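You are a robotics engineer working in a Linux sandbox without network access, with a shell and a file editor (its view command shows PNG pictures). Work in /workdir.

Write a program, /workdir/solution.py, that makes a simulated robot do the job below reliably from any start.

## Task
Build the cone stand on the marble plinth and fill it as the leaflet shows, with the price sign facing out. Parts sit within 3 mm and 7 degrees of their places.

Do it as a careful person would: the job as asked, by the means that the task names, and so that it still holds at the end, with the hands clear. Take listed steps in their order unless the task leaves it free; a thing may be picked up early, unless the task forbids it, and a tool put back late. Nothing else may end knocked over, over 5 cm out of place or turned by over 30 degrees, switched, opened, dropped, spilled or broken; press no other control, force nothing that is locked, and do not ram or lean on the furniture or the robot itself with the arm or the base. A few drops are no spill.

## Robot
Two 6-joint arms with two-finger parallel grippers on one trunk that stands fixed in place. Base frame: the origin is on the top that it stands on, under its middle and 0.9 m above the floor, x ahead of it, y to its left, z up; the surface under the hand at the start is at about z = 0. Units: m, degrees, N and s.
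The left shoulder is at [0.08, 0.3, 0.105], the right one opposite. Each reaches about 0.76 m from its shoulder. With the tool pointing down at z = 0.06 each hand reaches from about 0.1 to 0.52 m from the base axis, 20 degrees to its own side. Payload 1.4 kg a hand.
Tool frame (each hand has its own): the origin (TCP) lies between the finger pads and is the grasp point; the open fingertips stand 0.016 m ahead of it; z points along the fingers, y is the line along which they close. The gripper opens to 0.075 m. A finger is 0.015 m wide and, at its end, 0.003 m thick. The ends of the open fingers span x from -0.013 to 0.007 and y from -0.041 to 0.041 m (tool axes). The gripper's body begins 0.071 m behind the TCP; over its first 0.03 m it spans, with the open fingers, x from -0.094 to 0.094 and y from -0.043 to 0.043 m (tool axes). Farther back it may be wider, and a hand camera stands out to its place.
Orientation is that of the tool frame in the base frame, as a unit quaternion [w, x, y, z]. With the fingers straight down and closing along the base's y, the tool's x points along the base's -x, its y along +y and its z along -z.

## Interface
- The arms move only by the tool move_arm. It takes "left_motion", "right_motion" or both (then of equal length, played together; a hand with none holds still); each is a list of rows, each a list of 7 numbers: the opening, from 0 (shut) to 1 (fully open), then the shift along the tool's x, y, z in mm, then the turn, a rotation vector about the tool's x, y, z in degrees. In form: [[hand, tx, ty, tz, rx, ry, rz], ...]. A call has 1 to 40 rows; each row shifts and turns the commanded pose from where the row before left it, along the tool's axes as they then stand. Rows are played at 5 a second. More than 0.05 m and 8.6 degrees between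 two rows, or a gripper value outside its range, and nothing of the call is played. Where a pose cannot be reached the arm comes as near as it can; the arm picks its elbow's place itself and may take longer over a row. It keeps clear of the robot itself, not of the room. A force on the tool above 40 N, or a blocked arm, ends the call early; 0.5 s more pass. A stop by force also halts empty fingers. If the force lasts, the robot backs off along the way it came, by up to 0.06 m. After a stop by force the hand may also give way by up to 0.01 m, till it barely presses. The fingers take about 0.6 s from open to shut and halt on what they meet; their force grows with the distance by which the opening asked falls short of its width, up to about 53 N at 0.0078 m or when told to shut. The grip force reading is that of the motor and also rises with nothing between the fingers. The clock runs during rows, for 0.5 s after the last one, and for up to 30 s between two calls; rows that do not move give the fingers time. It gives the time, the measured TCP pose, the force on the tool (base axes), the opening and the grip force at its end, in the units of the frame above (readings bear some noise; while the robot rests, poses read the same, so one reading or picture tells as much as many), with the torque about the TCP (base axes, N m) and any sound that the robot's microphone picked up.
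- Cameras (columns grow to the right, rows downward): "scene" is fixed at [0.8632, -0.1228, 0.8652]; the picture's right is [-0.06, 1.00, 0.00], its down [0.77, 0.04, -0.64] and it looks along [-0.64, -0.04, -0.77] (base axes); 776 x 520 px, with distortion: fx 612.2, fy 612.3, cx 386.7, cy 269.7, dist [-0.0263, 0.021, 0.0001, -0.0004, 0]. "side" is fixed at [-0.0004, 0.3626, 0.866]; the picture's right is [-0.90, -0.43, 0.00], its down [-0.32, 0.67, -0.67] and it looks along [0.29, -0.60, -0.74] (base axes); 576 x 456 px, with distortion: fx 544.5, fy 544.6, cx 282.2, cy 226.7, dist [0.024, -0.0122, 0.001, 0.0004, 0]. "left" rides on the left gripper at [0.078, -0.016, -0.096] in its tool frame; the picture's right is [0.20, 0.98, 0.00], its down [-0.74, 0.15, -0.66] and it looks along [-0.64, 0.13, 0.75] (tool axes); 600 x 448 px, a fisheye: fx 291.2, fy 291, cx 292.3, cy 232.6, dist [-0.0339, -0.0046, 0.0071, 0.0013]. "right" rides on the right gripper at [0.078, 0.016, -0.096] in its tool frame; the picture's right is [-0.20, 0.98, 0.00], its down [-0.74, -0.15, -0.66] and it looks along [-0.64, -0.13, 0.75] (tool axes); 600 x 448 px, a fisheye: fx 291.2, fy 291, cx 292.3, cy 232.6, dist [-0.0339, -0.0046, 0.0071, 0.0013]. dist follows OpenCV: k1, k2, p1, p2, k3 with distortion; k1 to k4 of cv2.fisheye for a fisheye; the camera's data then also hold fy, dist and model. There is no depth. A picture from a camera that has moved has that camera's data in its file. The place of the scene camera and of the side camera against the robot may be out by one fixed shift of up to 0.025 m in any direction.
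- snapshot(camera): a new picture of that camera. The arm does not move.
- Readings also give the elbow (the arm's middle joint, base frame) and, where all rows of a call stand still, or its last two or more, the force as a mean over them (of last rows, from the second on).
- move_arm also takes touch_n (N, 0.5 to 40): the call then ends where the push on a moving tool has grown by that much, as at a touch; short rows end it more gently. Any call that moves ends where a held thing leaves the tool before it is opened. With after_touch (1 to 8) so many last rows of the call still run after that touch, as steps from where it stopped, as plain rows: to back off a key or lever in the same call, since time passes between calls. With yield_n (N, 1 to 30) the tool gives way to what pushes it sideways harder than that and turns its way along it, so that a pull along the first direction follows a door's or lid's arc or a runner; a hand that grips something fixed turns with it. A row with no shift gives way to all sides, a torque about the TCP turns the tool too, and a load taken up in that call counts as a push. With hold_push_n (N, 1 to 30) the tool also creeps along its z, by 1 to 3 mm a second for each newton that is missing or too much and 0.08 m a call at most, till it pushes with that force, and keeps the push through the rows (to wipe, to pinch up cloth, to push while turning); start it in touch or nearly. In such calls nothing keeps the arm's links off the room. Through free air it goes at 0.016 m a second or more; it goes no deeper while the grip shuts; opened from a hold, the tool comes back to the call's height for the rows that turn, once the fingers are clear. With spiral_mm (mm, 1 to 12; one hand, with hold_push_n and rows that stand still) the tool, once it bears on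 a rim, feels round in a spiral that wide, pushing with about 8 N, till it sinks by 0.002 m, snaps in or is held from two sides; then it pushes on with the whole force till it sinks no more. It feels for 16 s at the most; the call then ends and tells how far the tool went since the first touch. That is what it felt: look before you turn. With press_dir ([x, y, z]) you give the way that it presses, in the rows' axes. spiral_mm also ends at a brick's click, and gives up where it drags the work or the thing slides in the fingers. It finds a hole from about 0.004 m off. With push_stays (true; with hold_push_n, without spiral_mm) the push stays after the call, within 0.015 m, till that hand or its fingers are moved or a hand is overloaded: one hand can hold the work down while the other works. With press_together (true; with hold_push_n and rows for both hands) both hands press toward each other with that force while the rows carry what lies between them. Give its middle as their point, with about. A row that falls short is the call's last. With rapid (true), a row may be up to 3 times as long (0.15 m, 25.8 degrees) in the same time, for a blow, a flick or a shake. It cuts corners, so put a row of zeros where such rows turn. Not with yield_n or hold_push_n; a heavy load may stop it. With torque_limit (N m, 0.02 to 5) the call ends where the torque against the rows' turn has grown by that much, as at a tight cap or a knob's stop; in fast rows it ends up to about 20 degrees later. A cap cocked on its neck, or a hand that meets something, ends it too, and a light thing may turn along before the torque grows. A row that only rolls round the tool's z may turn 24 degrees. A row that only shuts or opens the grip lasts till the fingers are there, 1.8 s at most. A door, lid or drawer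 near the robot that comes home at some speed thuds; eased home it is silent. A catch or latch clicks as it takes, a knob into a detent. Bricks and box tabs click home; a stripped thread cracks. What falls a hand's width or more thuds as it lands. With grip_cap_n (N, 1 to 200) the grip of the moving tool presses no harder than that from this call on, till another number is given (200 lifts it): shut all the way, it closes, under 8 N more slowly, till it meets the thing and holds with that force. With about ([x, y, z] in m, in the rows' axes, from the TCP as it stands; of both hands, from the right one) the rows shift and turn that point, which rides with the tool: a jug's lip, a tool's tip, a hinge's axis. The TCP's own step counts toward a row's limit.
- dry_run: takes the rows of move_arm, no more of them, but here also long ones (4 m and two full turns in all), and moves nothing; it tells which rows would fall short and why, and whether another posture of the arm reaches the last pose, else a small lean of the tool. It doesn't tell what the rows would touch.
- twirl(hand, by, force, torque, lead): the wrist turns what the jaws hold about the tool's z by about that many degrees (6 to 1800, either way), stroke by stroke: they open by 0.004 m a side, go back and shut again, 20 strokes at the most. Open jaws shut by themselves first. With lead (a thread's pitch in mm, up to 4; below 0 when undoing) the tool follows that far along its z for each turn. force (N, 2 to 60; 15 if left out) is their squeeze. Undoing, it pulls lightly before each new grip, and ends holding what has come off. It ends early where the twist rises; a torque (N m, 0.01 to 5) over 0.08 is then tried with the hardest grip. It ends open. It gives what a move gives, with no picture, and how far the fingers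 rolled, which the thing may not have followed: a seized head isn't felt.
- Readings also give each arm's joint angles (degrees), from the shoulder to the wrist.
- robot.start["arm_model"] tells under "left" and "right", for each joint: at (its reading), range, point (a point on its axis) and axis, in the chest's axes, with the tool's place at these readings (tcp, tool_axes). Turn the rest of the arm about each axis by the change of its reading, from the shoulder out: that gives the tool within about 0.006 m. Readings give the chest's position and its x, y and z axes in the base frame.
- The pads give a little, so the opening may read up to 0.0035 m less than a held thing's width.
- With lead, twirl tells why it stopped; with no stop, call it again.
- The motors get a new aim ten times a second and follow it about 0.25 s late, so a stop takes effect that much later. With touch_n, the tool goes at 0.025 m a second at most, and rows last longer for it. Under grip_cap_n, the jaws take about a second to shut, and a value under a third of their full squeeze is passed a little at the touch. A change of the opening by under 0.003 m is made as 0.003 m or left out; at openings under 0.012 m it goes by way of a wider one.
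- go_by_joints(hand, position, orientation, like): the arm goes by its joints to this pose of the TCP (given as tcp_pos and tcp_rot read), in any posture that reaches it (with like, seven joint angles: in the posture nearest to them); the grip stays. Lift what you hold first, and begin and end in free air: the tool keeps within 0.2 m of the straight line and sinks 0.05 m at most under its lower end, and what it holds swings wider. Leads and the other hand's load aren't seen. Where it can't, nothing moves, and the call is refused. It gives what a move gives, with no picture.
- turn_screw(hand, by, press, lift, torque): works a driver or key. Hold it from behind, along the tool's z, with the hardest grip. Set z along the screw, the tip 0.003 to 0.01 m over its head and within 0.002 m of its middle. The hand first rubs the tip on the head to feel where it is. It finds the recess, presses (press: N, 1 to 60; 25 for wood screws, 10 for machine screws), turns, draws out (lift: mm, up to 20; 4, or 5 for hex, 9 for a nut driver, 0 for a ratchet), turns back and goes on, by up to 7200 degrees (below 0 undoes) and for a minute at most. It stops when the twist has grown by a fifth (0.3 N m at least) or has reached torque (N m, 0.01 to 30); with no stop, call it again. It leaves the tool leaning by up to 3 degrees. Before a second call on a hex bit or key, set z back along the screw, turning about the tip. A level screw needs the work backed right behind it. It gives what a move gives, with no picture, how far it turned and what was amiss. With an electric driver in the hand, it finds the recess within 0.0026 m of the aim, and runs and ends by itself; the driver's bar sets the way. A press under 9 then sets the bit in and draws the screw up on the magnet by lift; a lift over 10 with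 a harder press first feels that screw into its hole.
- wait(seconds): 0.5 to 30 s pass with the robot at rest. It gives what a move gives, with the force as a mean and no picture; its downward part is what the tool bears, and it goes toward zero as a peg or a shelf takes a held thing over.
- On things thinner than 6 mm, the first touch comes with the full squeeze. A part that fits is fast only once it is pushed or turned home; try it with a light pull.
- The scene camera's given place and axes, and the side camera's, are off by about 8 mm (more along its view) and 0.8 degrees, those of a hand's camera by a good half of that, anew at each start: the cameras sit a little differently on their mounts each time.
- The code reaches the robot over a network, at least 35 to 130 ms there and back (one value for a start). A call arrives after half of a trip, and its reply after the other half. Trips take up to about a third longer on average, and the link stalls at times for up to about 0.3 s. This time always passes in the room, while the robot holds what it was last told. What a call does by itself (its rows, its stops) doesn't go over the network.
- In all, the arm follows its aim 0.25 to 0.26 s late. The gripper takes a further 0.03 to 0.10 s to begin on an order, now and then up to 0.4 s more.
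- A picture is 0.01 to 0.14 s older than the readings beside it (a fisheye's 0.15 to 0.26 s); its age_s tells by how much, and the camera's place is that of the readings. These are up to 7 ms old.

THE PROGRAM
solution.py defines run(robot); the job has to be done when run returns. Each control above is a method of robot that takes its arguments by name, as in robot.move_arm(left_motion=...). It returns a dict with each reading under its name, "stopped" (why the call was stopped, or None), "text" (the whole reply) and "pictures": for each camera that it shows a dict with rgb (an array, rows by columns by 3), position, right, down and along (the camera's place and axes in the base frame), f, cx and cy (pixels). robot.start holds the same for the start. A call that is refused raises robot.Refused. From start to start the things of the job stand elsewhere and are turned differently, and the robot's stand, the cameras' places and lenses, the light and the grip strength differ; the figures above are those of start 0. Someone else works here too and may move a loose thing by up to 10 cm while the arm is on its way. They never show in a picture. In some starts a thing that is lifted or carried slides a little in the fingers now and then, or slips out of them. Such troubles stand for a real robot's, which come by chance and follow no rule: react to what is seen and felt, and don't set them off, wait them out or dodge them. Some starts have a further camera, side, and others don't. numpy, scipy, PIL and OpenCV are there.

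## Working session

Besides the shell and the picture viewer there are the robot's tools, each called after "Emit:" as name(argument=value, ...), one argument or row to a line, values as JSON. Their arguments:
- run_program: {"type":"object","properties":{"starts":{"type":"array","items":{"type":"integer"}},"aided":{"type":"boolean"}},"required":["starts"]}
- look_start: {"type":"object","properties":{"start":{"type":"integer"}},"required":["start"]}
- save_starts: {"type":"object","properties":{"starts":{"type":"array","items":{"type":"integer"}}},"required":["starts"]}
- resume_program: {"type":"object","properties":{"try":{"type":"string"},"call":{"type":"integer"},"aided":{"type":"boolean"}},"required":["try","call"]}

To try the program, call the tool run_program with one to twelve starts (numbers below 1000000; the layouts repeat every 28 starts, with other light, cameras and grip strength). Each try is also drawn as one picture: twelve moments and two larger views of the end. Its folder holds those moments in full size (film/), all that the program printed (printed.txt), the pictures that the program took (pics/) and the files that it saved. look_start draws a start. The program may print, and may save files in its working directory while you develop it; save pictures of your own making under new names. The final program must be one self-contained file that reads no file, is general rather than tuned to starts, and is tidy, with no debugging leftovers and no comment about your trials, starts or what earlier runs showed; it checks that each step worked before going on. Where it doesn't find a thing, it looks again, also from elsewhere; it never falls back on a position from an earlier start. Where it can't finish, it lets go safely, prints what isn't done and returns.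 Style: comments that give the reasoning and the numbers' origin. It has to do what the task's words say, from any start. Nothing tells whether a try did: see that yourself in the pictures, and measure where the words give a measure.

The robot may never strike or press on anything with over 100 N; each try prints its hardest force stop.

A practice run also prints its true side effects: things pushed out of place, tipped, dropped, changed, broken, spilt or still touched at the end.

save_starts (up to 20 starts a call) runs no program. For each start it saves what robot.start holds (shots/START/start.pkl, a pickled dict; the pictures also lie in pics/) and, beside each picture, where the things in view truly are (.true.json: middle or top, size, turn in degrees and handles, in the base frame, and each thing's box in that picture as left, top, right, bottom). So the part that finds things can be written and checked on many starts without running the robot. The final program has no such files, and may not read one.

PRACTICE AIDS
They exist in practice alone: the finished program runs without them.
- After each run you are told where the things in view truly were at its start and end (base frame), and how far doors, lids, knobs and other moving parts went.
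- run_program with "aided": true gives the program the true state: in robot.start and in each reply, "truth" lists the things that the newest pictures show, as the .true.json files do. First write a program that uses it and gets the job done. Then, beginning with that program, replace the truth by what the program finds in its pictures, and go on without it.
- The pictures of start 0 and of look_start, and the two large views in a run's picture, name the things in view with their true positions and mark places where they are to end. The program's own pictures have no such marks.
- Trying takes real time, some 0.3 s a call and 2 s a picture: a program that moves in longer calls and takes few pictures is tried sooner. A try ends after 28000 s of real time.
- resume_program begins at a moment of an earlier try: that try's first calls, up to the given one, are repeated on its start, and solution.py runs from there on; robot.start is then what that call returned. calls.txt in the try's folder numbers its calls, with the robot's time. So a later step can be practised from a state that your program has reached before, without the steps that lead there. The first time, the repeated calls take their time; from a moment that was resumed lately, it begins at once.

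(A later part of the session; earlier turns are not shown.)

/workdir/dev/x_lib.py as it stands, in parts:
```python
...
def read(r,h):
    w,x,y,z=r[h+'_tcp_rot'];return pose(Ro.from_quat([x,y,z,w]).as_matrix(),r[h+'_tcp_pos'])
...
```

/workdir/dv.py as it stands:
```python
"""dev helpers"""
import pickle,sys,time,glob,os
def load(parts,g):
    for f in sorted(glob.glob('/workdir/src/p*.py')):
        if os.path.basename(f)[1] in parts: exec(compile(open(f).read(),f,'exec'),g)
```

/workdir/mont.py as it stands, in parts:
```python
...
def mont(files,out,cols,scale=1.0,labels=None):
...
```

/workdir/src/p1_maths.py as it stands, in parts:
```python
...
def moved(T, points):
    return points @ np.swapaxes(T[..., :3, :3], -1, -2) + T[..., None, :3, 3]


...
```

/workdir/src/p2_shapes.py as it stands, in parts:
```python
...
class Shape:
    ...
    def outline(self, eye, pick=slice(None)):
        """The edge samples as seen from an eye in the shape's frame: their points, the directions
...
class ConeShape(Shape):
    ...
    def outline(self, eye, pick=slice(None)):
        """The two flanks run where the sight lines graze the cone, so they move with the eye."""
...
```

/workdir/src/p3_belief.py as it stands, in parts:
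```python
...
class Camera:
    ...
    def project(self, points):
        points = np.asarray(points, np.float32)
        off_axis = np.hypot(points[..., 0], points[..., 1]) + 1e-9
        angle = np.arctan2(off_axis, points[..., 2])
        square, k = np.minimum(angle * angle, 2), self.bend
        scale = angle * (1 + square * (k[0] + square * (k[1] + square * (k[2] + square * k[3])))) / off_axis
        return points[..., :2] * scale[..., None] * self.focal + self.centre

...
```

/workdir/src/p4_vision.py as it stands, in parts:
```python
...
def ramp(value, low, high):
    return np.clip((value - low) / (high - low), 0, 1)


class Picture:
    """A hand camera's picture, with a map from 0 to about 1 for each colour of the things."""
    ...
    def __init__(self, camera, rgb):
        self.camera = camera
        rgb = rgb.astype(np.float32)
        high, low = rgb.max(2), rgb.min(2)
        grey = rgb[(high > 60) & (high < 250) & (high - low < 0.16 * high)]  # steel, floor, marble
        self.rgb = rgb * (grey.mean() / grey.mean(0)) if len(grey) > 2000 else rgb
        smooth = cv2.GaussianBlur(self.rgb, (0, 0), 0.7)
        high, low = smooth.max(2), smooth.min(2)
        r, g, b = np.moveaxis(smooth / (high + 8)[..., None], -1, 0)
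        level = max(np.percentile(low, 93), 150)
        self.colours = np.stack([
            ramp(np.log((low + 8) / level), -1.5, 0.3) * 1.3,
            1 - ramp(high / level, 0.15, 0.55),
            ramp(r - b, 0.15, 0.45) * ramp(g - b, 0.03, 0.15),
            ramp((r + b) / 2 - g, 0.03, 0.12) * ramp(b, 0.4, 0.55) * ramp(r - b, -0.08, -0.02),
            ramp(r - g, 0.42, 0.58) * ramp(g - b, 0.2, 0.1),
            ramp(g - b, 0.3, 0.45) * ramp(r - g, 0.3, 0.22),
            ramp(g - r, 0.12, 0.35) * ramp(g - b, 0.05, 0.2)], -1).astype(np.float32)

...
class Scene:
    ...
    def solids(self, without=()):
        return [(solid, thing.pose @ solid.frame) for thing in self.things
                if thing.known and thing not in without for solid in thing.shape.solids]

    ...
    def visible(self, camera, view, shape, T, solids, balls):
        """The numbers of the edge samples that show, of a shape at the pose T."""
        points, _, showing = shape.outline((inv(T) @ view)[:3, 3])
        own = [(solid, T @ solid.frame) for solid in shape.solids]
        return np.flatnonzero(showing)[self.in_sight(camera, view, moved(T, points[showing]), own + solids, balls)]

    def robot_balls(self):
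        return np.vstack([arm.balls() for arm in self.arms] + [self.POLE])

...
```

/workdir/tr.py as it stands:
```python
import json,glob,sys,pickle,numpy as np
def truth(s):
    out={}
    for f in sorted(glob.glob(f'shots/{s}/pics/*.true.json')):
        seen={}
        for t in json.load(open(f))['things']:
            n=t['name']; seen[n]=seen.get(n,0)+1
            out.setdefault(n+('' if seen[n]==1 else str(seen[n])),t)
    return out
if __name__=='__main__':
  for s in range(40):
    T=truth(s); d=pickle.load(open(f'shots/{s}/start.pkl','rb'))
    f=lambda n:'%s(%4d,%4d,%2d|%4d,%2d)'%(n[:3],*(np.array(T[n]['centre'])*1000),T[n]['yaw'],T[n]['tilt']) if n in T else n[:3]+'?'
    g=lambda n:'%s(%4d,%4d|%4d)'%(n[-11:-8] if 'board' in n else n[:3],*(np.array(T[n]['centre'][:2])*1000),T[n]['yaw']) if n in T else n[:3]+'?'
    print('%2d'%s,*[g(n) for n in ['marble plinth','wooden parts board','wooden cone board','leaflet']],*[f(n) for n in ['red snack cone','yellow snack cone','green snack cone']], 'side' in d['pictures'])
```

Emit:
run_program(
  starts=[0,5,21,27],
  aided=true,
)

```text
start 0: the program ran to its end; ended at 584 s after 130 calls; force stops 0; side effects: none; picture: runs/008_start0/film.png
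truly, at the start (base frame, m): marble plinth middle [0.265, -0.119, 0.011], turned -13.0 degrees; pink upright middle [0.203, -0.527, 0.054], turned -2.0 degrees; pink upright middle [0.293, -0.531, 0.054], turned -2.0 degrees; white holed shelf middle [0.288, -0.41, 0.028], turned -3.0 degrees; price sign middle [0.383, -0.535, 0.036], turned -93.0 degrees; red snack cone middle [0.357, 0.244, 0.027], turned -139.0 degrees; yellow snack cone middle [0.322, 0.045, 0.027], turned 119.0 degrees; green snack cone middle [0.478, 0.083, 0.027], turned -173.0 degrees; water bottle cap middle [0.382, 0.312, 0.007], turned -90.0 degrees; wooden cone board middle [0.447, 0.159, 0.03], turned -92.0 degrees; wooden parts board middle [0.286, -0.46, 0.012], turned -92.0 degrees; water bottle middle [0.678, 0.204, 0.106], turned -98.0 degrees; purple mug middle [0.622, -0.598, 0.046], turned -33.0 degrees
truly, at the end (base frame, m): marble plinth middle [0.265, -0.119, 0.011], turned -13.0 degrees; pink upright middle [0.203, -0.527, 0.054], turned -2.0 degrees; pink upright middle [0.293, -0.531, 0.054], turned -2.0 degrees; white holed shelf middle [0.288, -0.41, 0.028], turned -3.0 degrees; price sign middle [0.383, -0.535, 0.036], turned -93.0 degrees; red snack cone middle [0.356, 0.243, 0.027], turned -141.0 degrees; yellow snack cone middle [0.322, 0.045, 0.027], turned 119.0 degrees; green snack cone middle [0.478, 0.083, 0.027], turned -173.0 degrees; wooden parts board middle [0.286, -0.46, 0.012], turned -92.0 degrees; leaflet middle [0.532, -0.246, 0.133], turned -92.0 degrees; purple mug middle [0.622, -0.598, 0.046], turned -33.0 degrees; water bottle cap middle [0.382, 0.312, 0.007], turned -90.0 degrees
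) yeco+21/26(0) grco-8/88(6)>42/87(168)
#95 424s look l cobo+42/59(8) reco-1/82(0)>13/39(180) boca+22/26(0)
#98 441s look l pl+113/117(3) pabo+27/33(1) le+35/35(3) sh+127/149(1) fiup+52/57(0) seup+83/88(1) yeco+78/92(3)
#101 452s look l pl+157/159(3) pabo+45/47(1) le?26/60(2)>32/61(2) sh+120/140(1) fiup+74/92(2) seup+80/88(1) prsi?52/68(0) yeco+74/93(3)
#104 469s look l cobo+76/91(3) yeco+52/72(5) grco-3/97(1)>3/97(12)
#106 475s look l cobo+64/73(2) grco-5/80(1)>0/0(-1)
#111 505s look r pabo+61/70(2) sh+75/91(3) fiup+49/72(1) seup+75/82(1) prsi?59/139(1)>57/139(23)
#114 517s look r pabo+22/23(1) fiup+77/92(4) seup+74/86(2) prsi+91/134(1)
#117 531s look r pabo+37/43(1) le+14/22(3) sh+77/98(5) fiup+71/82(1) seup+72/83(6) prsi+60/84(4)
#121 551s look r pabo+49/56(2) le?54/92(5)>49/94(6) sh+106/148(2) fiup+73/79(2) seup+70/81(7) prsi+52/81(2) yeco+74/104(1)
#124 563s look r pabo+32/33(4) le+32/36(1) sh+82/88(2) prsi+87/139(2)
#126 569s look r pabo+21/21(1) fiup+65/83(6) prsi+88/138(1)
#128 578s look r pl+133/134(2) pabo+44/51(1) cobo+27/34(1) le+41/61(2) sh+165/191(3) prsi+38/56(2) reco-8/26(5)>22/22(169) yeco+81/105(2) grco+33/60(5)>52/60(18)
#130 584s look r pabo+57/58(4) le?10/26(1) sh+177/185(1) fiup+39/45(2) seup+77/93(1) prsi+106/138(3)
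right [-1.88, -0.64, -1.62, -0.09, -1.12, 1.1] [0.76, 0.13, 0.04, -1.03, -0.07, 2.74] [0.0, 0.06, 0.01, 0.56, 0.79, 0.0] [-0.08, 0.0, 0.01, 0.1, -0.07, -0.01] [-5.0, -0.86, 1.78, 0.3, -0.04, 0.09]
left [5.57, 0.33, -3.89, 0.1, -1.18, 0.93] [0.65, 0.36, 0.02, 4.56, -0.24, 0.02] [0.0, 0.04, 0.16, 0.27, 0.71, 0.0] [0.0, 0.0, -0.0, -0.0, -0.0, 0.0] [-0.4, 0.52, 3.21, -0.26, 0.19, 0.14]
   plinth [ 261.5 -114.7    0.1] yaw -11.8 z [-0.0, 0.0, 1.0] 
   parts board [ 291.8 -455.4   -0.1] yaw -90.8 z [-0.0, -0.0, 1.0] 
   cone board [435.8 168.7  -0. ] yaw -90.0 z [0.0, 0.0, 1.0] 
   leaflet [ 531. -231.    0.] yaw -90.9 z [-0.0, 0.0, 1.0] 
   shelf [ 292.8 -404.9   28.7] yaw -0.9 z [-0.0, 0.0, 1.0] parts board
   first upright [ 301.  -525.5   55.5] yaw -0.8 z [0.0, 0.01, 1.0] parts board
   second upright [ 210.9 -524.1   55.3] yaw -1.1 z [0.0, 0.01, 1.0] parts board
   price sign [ 391.4 -527.    36.9] yaw -91.0 z [-0.0, 0.01, 1.0] parts board
   red cone [296.1 236.7  14.8] yaw -119.5 z [-0.44, -0.89, 0.12] 
   yellow cone [311.5  49.5  27.4] yaw 24.0 z [0.87, 0.45, 0.21] 
   green cone [448.1  80.5  38.6] yaw -126.2 z [-0.6, -0.75, 0.28] 
   bottle cap [366.4 320.6  -0. ] yaw -142.2 z [-0.0, -0.0, 1.0] 
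real 646 s, cpu 54 s

start 5: the program ran to its end; ended at 555 s after 122 calls; force stops 0; side effects: none; picture: runs/008_start5/film.png
truly, at the start (base frame, m): marble plinth middle [0.211, -0.15, 0.011], turned -94.0 degrees; pink upright middle [0.191, -0.521, 0.054], turned -4.0 degrees; pink upright middle [0.281, -0.527, 0.054], turned -4.0 degrees; white holed shelf middle [0.28, -0.406, 0.028], turned -4.0 degrees; price sign middle [0.371, -0.533, 0.036], turned -94.0 degrees; red snack cone middle [0.279, 0.099, 0.027], turned 88.0 degrees; yellow snack cone middle [0.353, 0.229, 0.027], turned -95.0 degrees; green snack cone middle [0.471, 0.052, 0.027], turned -166.0 degrees; water bottle cap middle [0.382, 0.312, 0.007], turned -90.0 degrees; leaflet middle [0.527, -0.248, 0.133], turned -94.0 degrees; wooden cone board middle [0.393, 0.14, 0.03], turned -89.0 degrees; wooden parts board middle [0.276, -0.456, 0.012], turned -94.0 degrees; water bottle middle [0.678, 0.204, 0.106], turned -98.0 degrees; zested lime middle [0.73, -0.36, 0.027], turned -159.0 degrees; small black dish middle [0.755, -0.375, 0.015], turned -90.0 degrees; purple mug middle [0.661, -0.579, 0.046], turned 18.0 degrees
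truly, at the end (base frame, m): marble plinth middle [0.211, -0.15, 0.011], turned -94.0 degrees; pink upright middle [0.191, -0.521, 0.054], turned -4.0 degrees; pink upright middle [0.281, -0.527, 0.054], turned -4.0 degrees; white holed shelf middle [0.28, -0.406, 0.028], turned -4.0 degrees; price sign middle [0.371, -0.533, 0.036], turned -94.0 degrees; red snack cone middle [0.279, 0.099, 0.027], turned 88.0 degrees; yellow snack cone middle [0.353, 0.229, 0.027], turned -95.0 degrees; green snack cone middle [0.471, 0.052, 0.027], turned -166.0 degrees; wooden cone board middle [0.393, 0.14, 0.03], turned -89.0 degrees; water bottle cap middle [0.382, 0.312, 0.007], turned -90.0 degrees; water bottle middle [0.678, 0.204, 0.106], turned -98.0 degrees; leaflet middle [0.527, -0.248, 0.133], turned -94.0 degrees
(1) sh?1/53(0) fiup-0/52(0)>4/49(16) seup-0/69(0)>0/69(0) prsi-0/68(0)>0/78(0) reco+75/92(3) boca+31/31(0)
#109 509s look r pl+65/65(3) pabo?22/46(10)>24/44(12) cobo+102/115(4) sh-15/124(2)>15/124(3) fiup-0/61(0)>7/58(313) seup?0/35(0) prsi-2/65(4)>1/47(1324) reco+76/89(5) yeco+45/68(2) grco+69/81(0)
#112 521s look r pl+74/74(1) pabo-16/63(0)>19/63(0) cobo+78/85(1) sh-15/85(4)>24/91(59) fiup?0/22(1) seup-0/83(0)>0/78(0) reco?13/24(4) grco+21/29(0) boca+33/40(0)
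#114 526s look r pl+67/69(2) pabo+12/50(0)>32/41(338) cobo+79/81(3) sh?5/41(11) fiup?2/25(0) seup-0/72(0)>0/73(0) reco+25/29(3) boca+31/40(0)
#116 536s look r pl+56/58(0) pabo?19/35(1) cobo+29/46(0) le+90/130(3) sh?9/41(6) fiup-2/54(0)>6/61(37) seup-1/69(1)>1/66(1) prsi-1/128(0)>0/112(22) reco+50/80(10) grco+33/33(1) boca-2/31(1)>4/27(67)
#118 543s look r pl+159/159(3) pabo?4/31(2) cobo+57/61(4) le+24/31(0) sh?6/64(8) fiup-1/56(2)>1/54(2) prsi-8/138(1)>2/79(4) reco+32/44(2) yeco+37/61(2) grco+61/65(0)
#120 550s look r pabo?4/21(2) cobo+49/60(1) sh-6/114(13)>11/119(40) fiup-0/42(0)>0/24(0) reco+21/27(2) yeco+27/30(2) grco+30/33(1) boca+28/36(0)
#122 554s look r cobo+59/68(1) le+21/21(1) sh-13/102(4)>14/104(26) fiup-1/67(0)>1/66(0) prsi?0/41(0) reco+24/27(1) yeco+23/25(3) grco+33/42(1)
right [-9.99, -6.55, 1.57, -0.28, -0.27, 0.84] [0.59, 0.04, -0.93, -3.94, -0.52, -0.47] [0.0, 0.0, 0.16, 0.39, 0.48, 0.0] [-0.01, -0.03, -0.02, -0.02, 0.01, 0.24] [3.27, 5.2, 2.91, 0.2, -0.01, -0.17]
left [5.76, -6.28, -0.69, 0.36, -0.57, 0.98] [0.68, 0.81, -0.35, 2.89, -0.66, -3.07] [0.0, -0.0, 0.11, 0.27, 0.97, 0.0] [-0.0, 0.0, -0.0, -0.0, -0.0, -0.0] [3.94, -3.16, 1.77, -0.45, 0.33, 0.25]
   plinth [ 216.5 -152.1    0.1] yaw -92.6 z [0.0, -0.0, 1.0] 
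   parts board [381.1 132.5   0. ] yaw -177.9 z [-0.0, -0.0, 1.0] 
   cone board [391.3 143.   -0.1] yaw -88.0 z [0.0, -0.0, 1.0] 
   leaflet [ 534.  -244.5    0. ] yaw -93.2 z [-0.0, 0.0, 1.0] 
   shelf [431.1 134.3  28.1] yaw -87.9 z [-0.0, -0.0, 1.0] parts board
   first upright [311.5 120.   54.5] yaw -87.9 z [-0.0, -0.0, 1.0] parts board
   second upright [308.2 209.9  54.5] yaw -87.9 z [-0.0, -0.0, 1.0] parts board
   price sign [314.8  30.   36.5] yaw -177.9 z [-0.0, -0.0, 1.0] parts board
   red cone [275.   99.1  29.5] yaw 10.2 z [0.98, -0.02, 0.2] 
   yellow cone [473.   55.1  26.4] yaw 114.1 z [-0.26, 0.94, 0.2] 
   green cone [471.3  54.7  27.7] yaw 119.3 z [-0.25, 0.95, 0.2] 
   bottle cap [376.1 315.6  -0. ] yaw 21.3 z [0.0, 0.0, 1.0] 
real 617 s, cpu 74 s

start 21: the program ran to its end; ended at 537 s after 124 calls; force stops 0; side effects: none; picture: runs/008_start21/film.png
truly, at the start (base frame, m): marble plinth middle [0.338, 0.16, 0.011], turned -104.0 degrees; pink upright middle [0.226, -0.212, 0.054], turned -1.0 degrees; pink upright middle [0.316, -0.213, 0.054], turned -1.0 degrees; white holed shelf middle [0.309, -0.093, 0.028], turned -1.0 degrees; price sign middle [0.406, -0.215, 0.036], turned -91.0 degrees; red snack cone middle [0.549, 0.376, 0.026], turned -127.0 degrees; yellow snack cone middle [0.304, 0.389, 0.027], turned -71.0 degrees; green snack cone middle [0.546, 0.518, 0.027], turned -140.0 degrees; wooden parts board middle [0.308, -0.143, 0.012], turned -91.0 degrees; wooden cone board middle [0.403, 0.455, 0.03], turned -90.0 degrees; leaflet middle [0.549, 0.077, 0.133], turned -91.0 degrees; purple mug middle [0.657, -0.291, 0.046], turned -33.0 degrees; water bottle cap middle [0.382, 0.612,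 0.007], turned -90.0 degrees; water bottle middle [0.678, 0.504, 0.106], turned -98.0 degrees; gold crown topper middle [0.673, -0.225, -0.155], turned -90.0 degrees; small black dish middle [0.755, -0.075, 0.015], turned -90.0 degrees
truly, at the end (base frame, m): marble plinth middle [0.338, 0.16, 0.011], turned -104.0 degrees; pink upright middle [0.226, -0.212, 0.054], turned -1.0 degrees; pink upright middle [0.316, -0.213, 0.054], turned -1.0 degrees; white holed shelf middle [0.309, -0.093, 0.028], turned -1.0 degrees; price sign middle [0.406, -0.215, 0.036], turned -91.0 degrees; red snack cone middle [0.549, 0.376, 0.026], turned -127.0 degrees; yellow snack cone middle [0.304, 0.389, 0.027], turned -71.0 degrees; green snack cone middle [0.546, 0.518, 0.027], turned -140.0 degrees; wooden parts board middle [0.308, -0.143, 0.012], turned -91.0 degrees; leaflet middle [0.549, 0.077, 0.133], turned -91.0 degrees; water bottle cap middle [0.382, 0.612, 0.007], turned -90.0 degrees; wooden cone board middle [0.403, 0.455, 0.03], turned -90.0 degrees; purple mug middle [0.657, -0.291, 0.046], turned -33.0 degrees
 look l pl+55/55(1) cobo+66/81(2) reco+74/91(5) yeco+65/102(2)
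#93 419s look l pl+35/45(1) cobo+49/54(2) le?10/28(1) reco+37/44(1) yeco+37/60(6)
#96 431s look l pl+158/166(1) pabo+58/59(1) cobo+100/120(1) le?27/48(2) sh+140/161(1) fiup+77/86(0) seup+80/88(0) prsi?105/138(1) yeco+76/96(4) grco-0/55(0)>8/74(27)
#99 443s look l grco-1/69(0)>1/69(0)
#101 448s look l grco-3/60(0)>4/60(13)
#106 470s look r pabo+40/43(2) sh+78/96(1) fiup+61/77(5) seup+70/82(2) prsi?44/87(2)>40/87(3)
#109 482s look r pl+37/45(1) pabo?15/39(3) le+78/99(8) sh+81/126(3) fiup+67/88(5) seup+33/43(1) prsi+89/138(2) reco?24/49(0)>26/46(3)
#111 489s look r pl+93/101(1) pabo?18/42(1)>17/41(6) le+44/64(2) sh+62/95(1) fiup+51/57(3) seup+65/94(2) reco+34/53(0)
#113 497s look r pl+99/102(2) pabo+56/65(3) le+36/77(3)>62/75(9) sh+98/139(1) fiup+73/82(3) seup+52/85(4) prsi+75/94(2)
#116 507s look r pl+79/85(1) pabo+34/35(2) sh+72/113(6) fiup+34/48(3) prsi?78/138(2)>74/138(3) yeco?46/88(0)>42/86(11)
#118 515s look r pabo+20/22(1) le+22/23(2) fiup+68/88(5) prsi+96/138(7)
#121 526s look r pl+51/53(1) pabo+30/32(3) le?56/105(7)>49/111(18) sh+104/136(0) fiup+76/86(1) prsi+96/138(3) reco+56/62(1)
#124 537s look r pl+44/46(3) pabo+46/50(2) le+40/51(2) sh+146/176(4) seup+69/79(3) reco+26/43(0)
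right [2.06, 3.57, 1.01, -0.13, -0.9, 0.51] [0.35, 0.25, -0.3, -2.5, 0.27, -0.36] [0.0, 0.06, 0.08, 0.31, 0.9, 0.0] [0.1, 0.04, -0.06, -0.11, -0.04, 0.06] [-0.34, -2.21, 4.02, 0.59, 0.06, 0.05]
left [7.07, 4.85, -2.53, 0.14, -1.28, 0.74] [0.52, 0.48, 0.04, 0.98, -1.42, -1.38] [0.0, 0.06, 0.02, 0.51, 0.52, 0.0] [-0.0, 0.0, -0.0, 0.0, 0.0, -0.0] [2.89, 8.18, -9.14, -0.06, 0.1, -0.0]
   plinth [343.1 168.2   0.2] yaw -103.3 z [0.0, 0.0, 1.0] 
   parts board [ 317.3 -135.8   -0.1] yaw -90.2 z [0.0, 0.0, 1.0] 
   cone board [403.6 465.4  -0.1] yaw -89.1 z [0.0, -0.0, 1.0] 
   leaflet [552.9  91.8   0. ] yaw -89.3 z [-0.0, -0.0, 1.0] 
   shelf [318.  -85.4  28.5] yaw -0.4 z [0.0, 0.0, 1.0] parts board
   first upright [ 327.4 -205.6   55.1] yaw -0.1 z [-0.0, -0.0, 1.0] parts board
   second upright [ 237.1 -205.2   55.1] yaw -0.4 z [-0.0, -0.0, 1.0] parts board
   price sign [ 417.5 -206.    36.5] yaw -90.5 z [-0.0, 0.0, 1.0] parts board
   red cone [551.5 385.8  26.5] yaw 142.8 z [-0.74, 0.63, 0.22] 
   yellow cone [306.5 398.7  28.4] yaw -141.6 z [-0.9, -0.39, 0.19] 
   green cone [583.6 590.2  -2.2] yaw -132.2 z [-0.63, -0.74, 0.24] 
   bottle cap [379.6 622.2   0. ] yaw -73.5 z [0.0, -0.0, 1.0] 
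real 587 s, cpu 53 s

start 27: the program ran to its end; ended at 966 s after 214 calls; force stops 0; side effects: none; picture: runs/008_start27/film.png
truly, at the start (base frame, m): marble plinth middle [0.28, -0.171, 0.011], turned 178.0 degrees; pink upright middle [0.224, -0.515, 0.054], turned -1.0 degrees; pink upright middle [0.314, -0.516, 0.054], turned -1.0 degrees; white holed shelf middle [0.307, -0.396, 0.028], turned -1.0 degrees; price sign middle [0.404, -0.518, 0.036], turned -91.0 degrees; red snack cone middle [0.526, 0.085, 0.027], turned -26.0 degrees; yellow snack cone middle [0.374, 0.092, 0.027], turned 162.0 degrees; green snack cone middle [0.272, 0.145, 0.077], turned 162.0 degrees; water bottle cap middle [0.382, 0.312, 0.007], turned -90.0 degrees; wooden cone board middle [0.403, 0.155, 0.03], turned -90.0 degrees; leaflet middle [0.546, -0.225, 0.133], turned -91.0 degrees; wooden parts board middle [0.306, -0.446, 0.012], turned -91.0 degrees; water bottle middle [0.678, 0.204, 0.106], turned -98.0 degrees; zested lime middle [0.73, -0.36, 0.027], turned -159.0 degrees; purple mug middle [0.679, -0.529, 0.046], turned -1.0 degrees; small black dish middle [0.755, -0.375, 0.015], turned -90.0 degrees
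truly, at the end (base frame, m): marble plinth middle [0.28, -0.171, 0.011], turned 178.0 degrees; pink upright middle [0.224, -0.515, 0.054], turned -1.0 degrees; pink upright middle [0.314, -0.516, 0.054], turned -1.0 degrees; white holed shelf middle [0.307, -0.396, 0.028], turned -1.0 degrees; price sign middle [0.404, -0.518, 0.036], turned -91.0 degrees; red snack cone middle [0.526, 0.085, 0.027], turned -26.0 degrees; yellow snack cone middle [0.374, 0.092, 0.027], turned 162.0 degrees; green snack cone middle [0.272, 0.145, 0.077], turned 162.0 degrees; wooden parts board middle [0.306, -0.446, 0.012], turned -91.0 degrees; leaflet middle [0.546, -0.225, 0.133], turned -91.0 degrees; purple mug middle [0.679, -0.529, 0.046], turned -1.0 degrees; zested lime middle [0.73, -0.36, 0.027], turned -159.0 degrees; water bottle cap middle [0.382, 0.312, 0.007], turned -90.0 degrees
truly, parts that move: gas lighter trigger slides from 0 (shut) to 6 (open) mm: -0 at the start, -0 to -0 on the way, -0 at the end
0.01, 1.0] 
   bottle cap [391.  307.9  -0. ] yaw -22.9 z [0.0, -0.0, 1.0] 
#182 822s look l le?11/20(0) reco-6/82(3)>4/86(6)
#185 838s look l pl+168/170(2) pabo+46/52(2) cobo+50/63(1) le+73/119(3) sh+80/115(1) prsi?34/68(9) yeco?43/79(1)>27/48(3) grco+48/54(0)
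#188 855s look l pl+82/108(4) pabo+29/37(1) cobo+64/78(3) le+109/148(5) sh+31/32(1) yeco+56/69(4) grco+67/70(2)
#191 870s look l pl+88/106(2) pabo+29/32(1) cobo+130/145(3) le+60/105(3)>71/93(5) sh?55/96(0)>55/96(1) prsi?68/138(3) yeco+55/63(1) grco+85/93(4) boca?28/40(0)
#196 894s look r pabo+40/43(2) sh+77/96(4) fiup+52/74(17) prsi+83/138(4)
#198 902s look r pabo+38/41(1) sh+55/72(3) fiup+51/75(2) seup+77/83(2) prsi?31/64(2)>29/56(4)
#200 909s look r pl+98/108(0) pabo+44/49(2) cobo+36/37(1) sh+78/99(1) seup+68/89(5)
#203 922s look r pabo+31/31(1) cobo+19/21(0) le?41/85(6)>40/84(6) sh+95/151(5) fiup+42/70(1) seup+54/81(5) prsi?38/74(2)>46/74(26) reco-0/58(0)>0/57(0)
#207 941s look r pabo+41/43(1) le+25/31(9) sh+32/35(3) fiup+38/40(1) prsi?67/139(2)>65/139(30)
#209 946s look r pabo+29/33(1) le+27/29(1) sh+60/72(2) prsi+86/139(1)
#211 955s look r pabo+57/68(1) sh+191/195(5) fiup+58/88(1) seup+34/36(1) prsi?0/25(0)
#214 966s look r pl+46/47(1) pabo+42/48(1) sh+169/174(3) seup+55/62(2)
right [2.24, 0.8, -1.96, -0.12, -1.04, -0.48] [-0.33, 0.34, -0.21, 0.36, 0.15, 4.91] [0.0, 0.04, 0.06, 0.45, 0.81, 0.0] [-0.04, 0.01, 0.08, -0.1, -0.01, 0.01] [-0.19, 0.19, 5.31, -0.29, 0.0, -0.04]
left [5.42, -4.01, 0.42, -0.32, -0.24, -0.82] [-0.57, -0.25, -0.99, -0.61, 2.46, -2.7] [0.0, 0.07, 0.18, 0.34, 0.81, 0.0] [0.0, 0.0, 0.0, 0.0, 0.0, -0.0] [4.93, 0.92, 6.58, -0.2, 0.47, 0.3]
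   plinth [ 282.2 -175.4    0.2] yaw 177.6 z [-0.0, 0.0, 1.0] 
   parts board [ 303.4 -451.4   -0.2] yaw -91.8 z [-0.0, -0.0, 1.0] 
   cone board [409.8 150.   -0.1] yaw -90.7 z [0.0, 0.0, 1.0] 
   leaflet [ 545.9 -234.2    0. ] yaw -92.2 z [-0.0, 0.0, 1.0] 
   shelf [ 305.6 -400.7   28.6] yaw -1.8 z [0.0, 0.0, 1.0] parts board
   first upright [ 311.5 -521.1   55.1] yaw -1.9 z [-0.01, -0.0, 1.0] parts board
   second upright [ 221.4 -518.3   55.2] yaw -2.0 z [-0.0, 0.0, 1.0] parts board
   price sign [ 402.  -524.4   36.7] yaw -91.8 z [-0.01, 0.0, 1.0] parts board
   red cone [536.4  49.8  16.9] yaw 138.0 z [-0.45, 0.71, 0.54] 
   yellow cone [279.3 142.1  75. ] yaw -171.1 z [-0.0, -0.0, 1.0] 
   green cone [278.5 141.4  74.7] yaw 115.6 z [0.0, 0.0, 1.0] 
   bottle cap [390.7 307.9  -0. ] yaw -22.9 z [0.0, -0.0, 1.0] 
real 1014 s, cpu 64 s
```

```bash
cd /workdir; for s in 0 5 21 27; do echo == $s; grep -E "detect|TEXT|Trace|Error" runs/008_start$s/printed.txt | cut -c1-220 | head -50; done; ls -la runs/008_start0 | head; du -sh runs/008*; df -h /workdir | tail -1
```

```text
== 0
#7 36s   detect plinth True ['168/170', '92/170', '93/170', '168/170', '70/170', '93/170', '67/170', '168/170'] [ 265.5 -120.5    0. ] 1.3s
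#7 36s   detect parts board False ['48/111', '48/110', '48/110', '48/111', '51/116', '51/116', '51/115', '53/116']  0.8s
#7 36s   detect cone board True ['64/153', '58/170', '104/140', '104/157', '48/173', '51/143', '64/122', '51/131'] [449.3 156.5  -0. ] 1.0s
#7 36s   detect leaflet False ['34/124', '0/0', '18/74', '0/0', '47/126', '0/0', '38/104', '0/0']  1.0s
#7 36s   detect red cone True ['27/40', '3/64', '37/60', '11/90', '34/60', '4/75', '6/69', '3/28'] [309.9 234.2  10.1] 0.5s
#7 36s   detect yellow cone True ['84/89', '18/77', '94/102', '18/93', '95/105', '12/68', '68/102', '30/93'] [320.8  36.   32.4] 0.7s
#7 36s   detect green cone True ['40/54', '54/103', '31/31', '4/46', '52/60', '13/102', '45/54', '8/41'] [463.1  80.2  31.3] 0.7s
#7 36s   detect bottle cap False ['12/15', '12/15', '11/40', '11/40', '13/16', '12/15', '12/40', '11/40']  0.3s
#10 52s   detect parts board True ['70/109', '71/108', '83/109', '83/109', '75/109', '70/109', '82/109', '82/109'] [ 296.9 -467.7   -0. ] 1.1s
#10 52s   detect leaflet True ['35/127', '0/0', '65/160', '0/0', '69/86', '0/0', '62/144', '0/0'] [ 553.  -231.1    0. ] 0.5s
#10 52s   detect bottle cap False ['0/10', '0/10', '0/11', '8/12', '0/10', '0/10', '0/11', '0/11']  0.2s
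#13 68s   detect bottle cap True ['35/40', '36/40', '32/40', '32/40', '36/40', '35/40', '11/40', '16/40'] [381.3 310.3  -0. ] 0.3s
== 5
#6 31s   detect plinth False ['36/145', '39/138', '44/170', '43/170', '43/168', '50/163', '15/139', '27/121']  1.1s
#6 31s   detect parts board True ['78/114', '71/114', '52/114', '56/114', '55/120', '51/120', '54/120', '53/120'] [378.7 132.6   0. ] 0.9s
#6 31s   detect cone board False ['55/111', '94/115', '77/84', '44/113', '61/130', '40/129', '30/112', '62/150']  0.9s
#6 31s   detect leaflet False ['31/94', '0/0', '35/112', '0/0', '41/95', '0/0', '11/89', '0/0']  0.8s
#6 31s   detect red cone True ['60/68', '18/71', '51/59', '9/54', '33/75', '6/88', '29/42', '13/54'] [270.9  66.6  22.9] 0.7s
#6 31s   detect yellow cone True ['20/74', '53/91', '18/69', '54/83', '12/55', '14/56', '27/50', '6/69'] [461.4  41.7  18.9] 0.6s
#6 31s   detect green cone True ['0/2', '4/34', '64/76', '12/60', '4/48', '33/42', '14/18', '8/18'] [459.3  40.1  19. ] 0.5s
#6 31s   detect bottle cap False ['12/12', '12/12', '12/12', '12/12', '12/12', '12/12', '12/12', '12/12']  0.3s
#9 50s   detect plinth False ['38/102', '26/133', '11/85', '10/102', '20/110', '29/130', '23/84', '32/108']  0.6s
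#9 50s   detect cone board False ['86/168', '76/166', '66/168', '65/168', '40/172', '36/174', '67/169', '61/170']  0.9s
#9 50s   detect leaflet False ['26/90', '0/0', '18/69', '21/49', '30/100', '42/140', '13/89', '43/86']  1.0s
#9 50s   detect bottle cap False ['17/40', '19/40', '19/40', '19/40', '19/40', '20/40', '17/40', '19/40']  0.3s
#12 67s   detect plinth False ['58/144', '21/140', '56/164', '30/153', '71/147', '68/152', '32/165', '25/169']  0.8s
#12 67s   detect cone board False ['119/123', '63/114', '88/137', '127/135', '62/113', '54/128', '68/109', '35/67']  0.8s
#12 67s   detect leaflet False ['15/59', '0/0', '33/97', '0/0', '20/66', '0/0', '39/90', '0/0']  0.6s
#12 67s   detect bottle cap True ['35/40', '35/40', '36/40', '36/40', '34/40', '36/40', '9/21', '8/22'] [360.  315.2  -0. ] 0.3s
#16 88s   detect plinth False ['59/167', '56/170', '30/170', '35/170', '42/160', '23/161', '47/159', '43/161']  1.1s
#16 88s   detect cone board False ['52/99', '47/102', '27/71', '42/86', '52/78', '24/72', '37/105', '51/138']  1.1s
#16 88s   detect leaflet False ['47/115', '0/0', '81/129', '0/0', '20/101', '0/0', '59/157', '0/0']  0.8s
#20 107s   detect plinth False ['28/170', '19/165', '29/170', '22/123', '37/152', '49/163', '50/170', '54/170']  0.8s
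#20 107s   detect cone board True ['28/80', '5/40', '39/78', '38/91', '42/68', '76/84', '75/83', '41/64'] [407.  143.3  -0. ] 1.0s
#20 107s   detect leaflet False ['11/91', '0/0', '78/154', '0/0', '39/122', '0/0', '65/135', '0/0']  0.9s
#23 122s   detect plinth True ['131/156', '56/154', '50/161', '53/165', '63/165', '48/165', '39/127', '37/105'] [ 225.4 -138.9   -0. ] 0.8s
#23 122s   detect leaflet True ['112/145', '0/0', '21/135', '0/0', '61/102', '0/0', '29/158', '0/0'] [ 549.4 -218.8   -0. ] 0.6s
== 21
#6 31s   detect plinth True ['91/170', '154/170', '154/170', '91/170', '62/170', '56/170', '57/170', '155/170'] [327.5 160.4   0. ] 0.9s
#6 31s   detect parts board False ['46/102', '42/100', '65/116', '41/85', '66/116', '62/114', '41/95', '41/95']  0.7s
#6 31s   detect cone board False ['56/130', '43/138', '41/143', '60/135', '91/179', '69/178', '65/178', '89/178']  0.9s
#6 31s   detect leaflet True ['109/139', '0/0', '86/143', '0/0', '65/128', '0/0', '86/139', '0/0'] [545.4  97.5  -0. ] 0.8s
#6 31s   detect yellow cone True ['61/93', '22/105', '57/93', '17/105', '38/60', '36/108', '35/60', '30/105'] [295.9 460.4  10.4] 0.4s
#6 31s   detect bottle cap False ['19/40', '18/40', '0/7', '0/7', '16/40', '16/40', '0/9', '0/9']  0.3s
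#8 40s   detect parts board False ['28/46', '30/47', '30/48', '29/47', '18/42', '36/51', '38/53', '17/46']  0.7s
#8 40s   detect cone board False ['46/84', '26/43', '24/112', '20/118', '39/79', '32/78', '32/118', '30/96']  0.8s
#8 40s   detect bottle cap False ['13/24', '13/22', '13/22', '11/23', '13/25', '14/24', '10/24', '9/23']  0.3s
#11 59s   detect parts board True ['83/114', '85/115', '85/114', '84/114', '75/104', '80/105', '59/114', '50/114'] [ 310.7 -149.3   -0. ] 0.9s
#11 59s   detect cone board True ['41/95', '86/118', '98/113', '62/132', '68/119', '38/105', '76/113', '46/100'] [399.6 452.2  -0. ] 0.7s
#11 59s   detect red cone True ['79/83', '21/83', '81/87', '31/104', '46/60', '13/84'] [567.6 371.5  17.1] 0.4s
#11 59s   detect green cone True ['50/60', '16/80', '51/60', '19/80', '53/60', '23/85', '36/44', '22/86'] [597.9 578.5   5. ] 0.4s
#11 59s   detect bottle cap False ['0/0', '0/0', '0/11', '9/12', '0/0', '0/0', '0/0', '0/0']  0.2s
#15 80s   detect bottle cap False ['0/8', '0/8', '0/8', '0/8', '8/15', '6/14', '7/16', '10/17']  0.3s
#19 98s   detect bottle cap True ['31/40', '33/40', '29/40', '31/40', '29/40', '31/40', '30/40', '29/40'] [383. 612.  -0.] 0.4s
== 27
#6 31s   detect plinth True ['130/149', '58/150', '48/160', '30/158', '46/170', '50/170', '35/170', '32/170'] [ 284.7 -176.8    0. ] 1.3s
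#6 31s   detect parts board False ['59/116', '61/117', '59/117', '61/117', '58/113', '54/110', '56/112', '59/113']  0.8s
#6 31s   detect cone board True ['69/152', '70/174', '64/174', '72/153', '99/145', '56/170', '70/171', '98/145'] [421.8 143.2   0. ] 1.1s
#6 31s   detect leaflet False ['17/51', '0/0', '49/124', '0/0', '42/105', '0/0', '31/112', '0/0']  0.7s
#6 31s   detect yellow cone True ['23/51', '0/0', '38/71', '0/0', '31/71', '55/60', '68/83', '69/86'] [295.6 155.1  69.6] 0.5s
#6 31s   detect green cone False ['27/33', '0/0', '0/0', '0/0', '26/34', '0/0', '31/46', '0/0']  0.3s
#6 31s   detect bottle cap False ['12/40', '12/40', '10/40', '11/40', '12/40', '12/40', '13/17', '13/17']  0.4s
#8 44s   detect parts board True ['85/111', '82/111', '86/111', '85/111', '69/104', '70/110', '72/110', '69/104'] [ 304.4 -454.5   -0. ] 1.4s
#8 44s   detect leaflet False ['43/45', '0/0', '50/132', '0/0', '64/97', '0/0', '50/124', '0/0']  0.6s
#8 44s   detect green cone False ['32/60', '5/102', '28/60', '9/102', '34/73', '5/102', '11/90', '9/97']  0.5s
#8 44s   detect bottle cap False ['0/10', '0/9', '0/9', '0/8', '21/40', '21/40', '0/6', '0/9']  0.3s
#12 62s   detect leaflet False ['34/155', '0/0', '35/93', '0/0', '58/135', '0/0', '31/121', '0/0']  0.8s
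#12 62s   detect red cone True ['30/78', '8/79', '36/87', '6/46', '44/44', '4/23'] [558.4  52.7  13.8] 0.4s
#12 62s   detect bottle cap True ['39/40', '39/40', '39/40', '40/40', '39/40', '39/40', '39/40', '38/40'] [390.8 313.4   0. ] 0.3s
#16 85s   detect leaflet True ['94/116', '0/0', '47/121', '0/0', '50/119', '0/0', '87/143', '0/0'] [ 543.  -229.6    0. ] 0.7s
#28 144s   detect green cone False ['25/28', '25/28']  0.2s
#57 264s   detect green cone False ['24/34', '0/0', '21/37', '0/0', '0/0', '0/0', '0/2', '0/2']  0.1s
#72 326s   detect green cone False ['0/4', '0/0']  0.1s
#113 511s   detect green cone True ['43/43', '44/45'] [282.9 140.9  66.8] 0.2s
total 40000
drwxr-xr-x  4 agent agent     4096 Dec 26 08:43 .
drwxr-xr-x 11 agent agent     4096 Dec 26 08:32 ..
-rw-r--r--  1 agent agent     2603 Jan  1  1970 calls.txt
drwxr-xr-x  2 agent agent     4096 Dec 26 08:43 film
-rw-r--r--  1 agent agent  1687831 Jan  1  1970 film.png
-rw-r--r--  1 agent agent 39159023 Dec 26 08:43 log.pkl
drwxr-xr-x  2 agent agent     4096 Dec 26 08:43 pics
-rw-r--r--  1 agent agent     9568 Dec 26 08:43 printed.txt
-rw-r--r--  1 agent agent    70609 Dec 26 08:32 solution.py
59M	runs/008_start0
60M	runs/008_start21
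93M	runs/008_start27
64M	runs/008_start5
/dev/vda        252G  2.1G   80G   3% /
```

View /workdir/runs/008_start0/film.png

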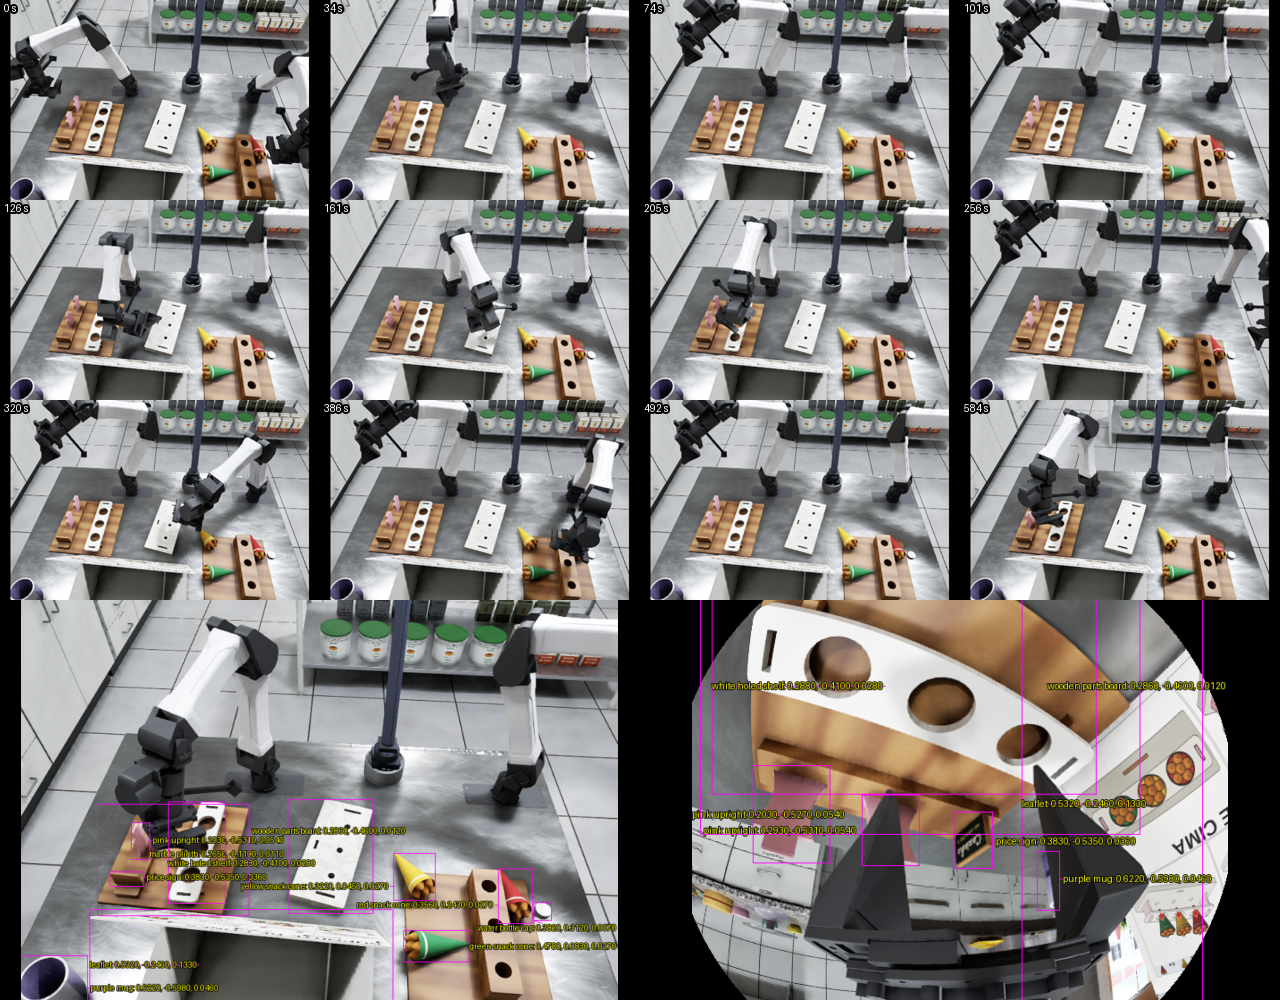

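```bash
cd /workdir; cat mont.py; cat > rp.py <<'EOF'
"""offline replay of a log"""
from dv import *
load('1234567',globals())
from mont import mont
from tr import truth
np.set_printoptions(precision=1,suppress=True,linewidth=190)
def overlay(job,arm,rgb,sc=1.0,things=None):
    S=job.scene;cam=arm.camera
    im=cv2.resize(np.ascontiguousarray(rgb[...,::-1]),None,fx=sc,fy=sc,interpolation=cv2.INTER_CUBIC)
    for t in things or S.things:
        if not t.known: continue
        pick=S.visible(cam,cam.pose,t.shape,t.pose,S.solids([t]),S.robot_balls())
        if not len(pick): continue
        T=inv(cam.pose)@t.pose;P=t.shape.outline(inv(T)[:3,3],pick)[0]
        for u in cam.project(moved(T,P)): cv2.circle(im,tuple(((u+.5)*sc).astype(int).tolist()),1,(255,255,0),-1)
    return im
def readlog(run): return pickle.load(open(glob.glob(f'/workdir/runs/{run}/log.pkl')[0],'rb'))
def pics(run):
    return [(e['n'],e['kw']['camera'],e['r']['pictures'][e['kw']['camera']]['rgb']) for e in readlog(run)['log'] if e['call']=='snapshot']
EOF
python - <<'EOF'
from rp import *
ims=[]
for n,c,rgb in pics('008_start5')[:6]:
    im=np.ascontiguousarray(rgb[...,::-1]);cv2.putText(im,'%d %s'%(n,c),(5,20),0,.7,(0,255,255),2);ims.append(im)
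mont(ims,'v/m.png',3,1)
EOF
```

```text
import cv2,numpy as np,sys
def mont(files,out,cols,scale=1.0,labels=None):
    ims=[]
    for i,f in enumerate(files):
        im=cv2.imread(f) if isinstance(f,str) else f
        if im is None: im=np.zeros((100,100,3),np.uint8)
        im=cv2.resize(im,None,fx=scale,fy=scale,interpolation=cv2.INTER_AREA if scale<1 else cv2.INTER_CUBIC)
        if labels: cv2.putText(im,str(labels[i]),(5,20),0,0.7,(0,255,255),2)
        ims.append(im)
    h=max(i.shape[0] for i in ims);w=max(i.shape[1] for i in ims)
    rows=(len(ims)+cols-1)//cols
    M=np.zeros((rows*h,cols*w,3),np.uint8)
    for i,im in enumerate(ims):
        r,c=divmod(i,cols);M[r*h:r*h+im.shape[0],c*w:c*w+im.shape[1]]=im
    cv2.imwrite(out,M)
```

View /workdir/v/m.png

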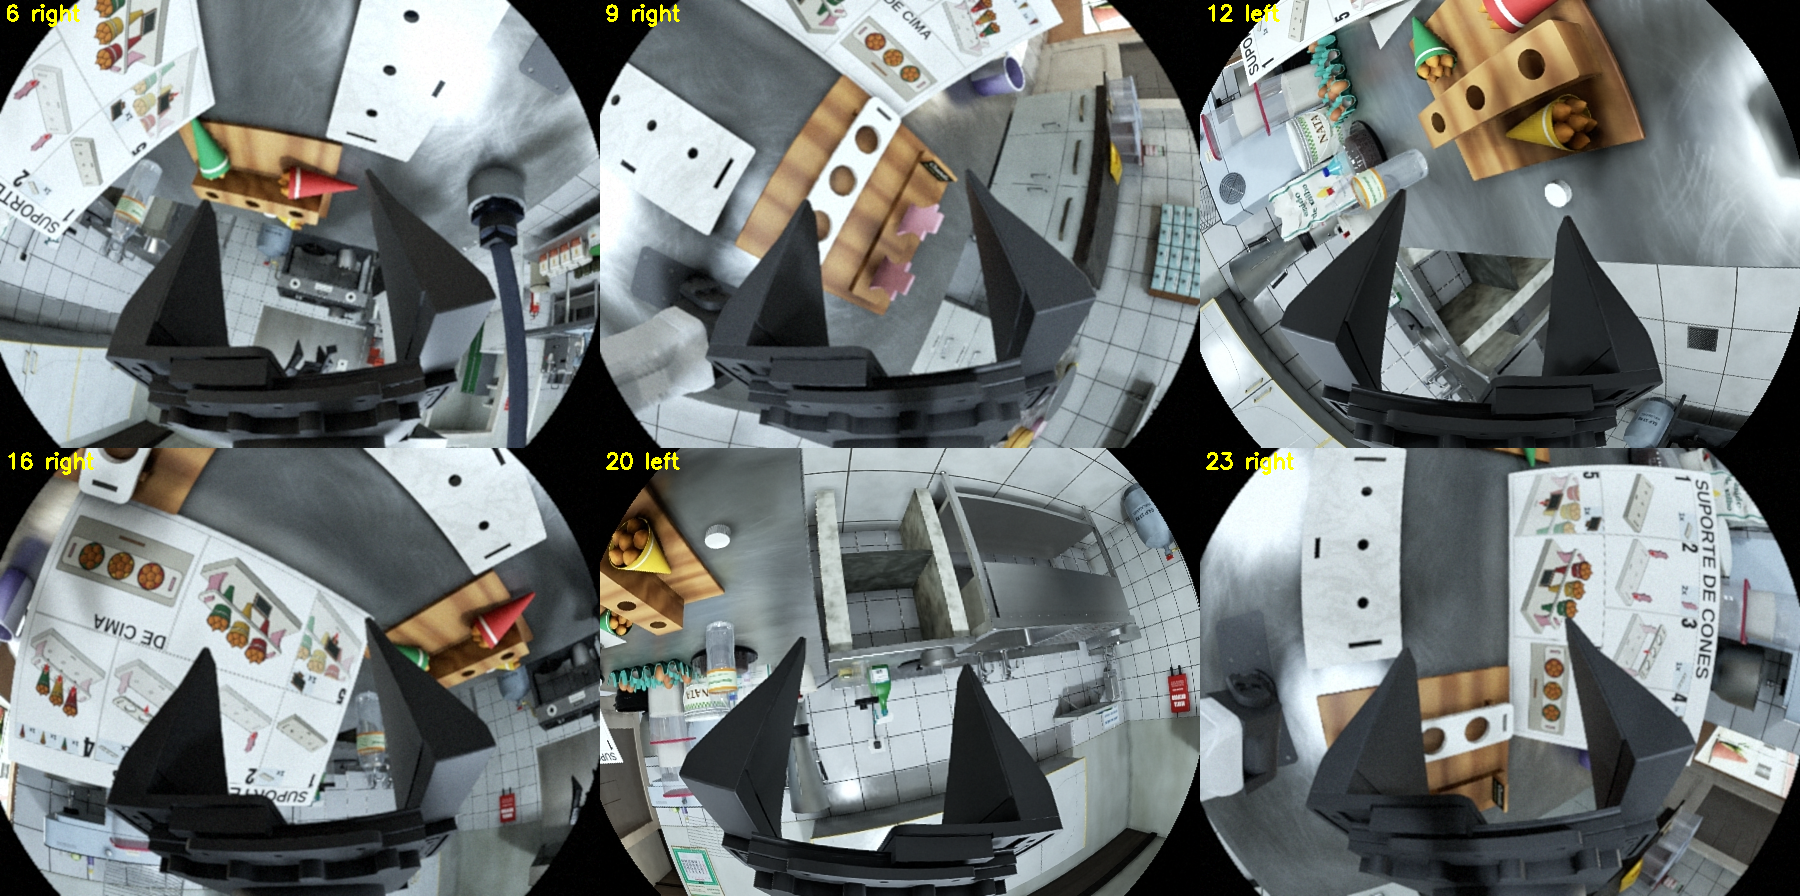

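```bash
cd /workdir; python - <<'EOF'
import re
p='src/p4_vision.py';s=open(p).read()
s=s.replace("ramp(g - b, 0.3, 0.45) * ramp(r - g, 0.3, 0.22),","ramp(g - b, 0.3, 0.45) * ramp(r - g, 0.3, 0.22) * ramp(r - g, -0.15, -0.05),")
open(p,'w').write(s)
EOF
cat > cm.py <<'EOF'
from rp import *
PAL=np.array([(0,0,0),(0,0,0),(40,100,160),(255,120,255),(0,0,255),(0,255,255),(0,255,0)],float)
def cmap(rgb):
    P=Picture(None,rgb);c=P.colours
    im=np.clip(c[...,:1]*np.ones(3)*70+c[...,2:]@PAL[2:],0,255)
    return im.astype(np.uint8)
if __name__=='__main__':
    ims=[]
    for s in (2,9,14,23):
        d=pickle.load(open(f'shots/{s}/start.pkl','rb'));rgb=d['pictures']['scene']['rgb'][140:]
        ims+=[rgb[...,::-1].copy(),cmap(d['pictures']['scene']['rgb'])[140:]]
    mont(ims,'v/m.png',2,1)
    print({k:v for k,v in d['pictures']['scene'].items() if k!='rgb'})
EOF
python cm.py
```

```text
{'position': array([-0.3,  0.6,  1.1]), 'right': array([-0.6, -0.8,  0. ]), 'down': array([-0.6,  0.5, -0.6]), 'along': array([ 0.5, -0.4, -0.8]), 'f': 695.5, 'cx': 386.7, 'cy': 269.7, 'fy': 695.6, 'dist': array([-0.,  0.,  0., -0.,  0.]), 'model': 'radial', 'age_s': 0.04}
```

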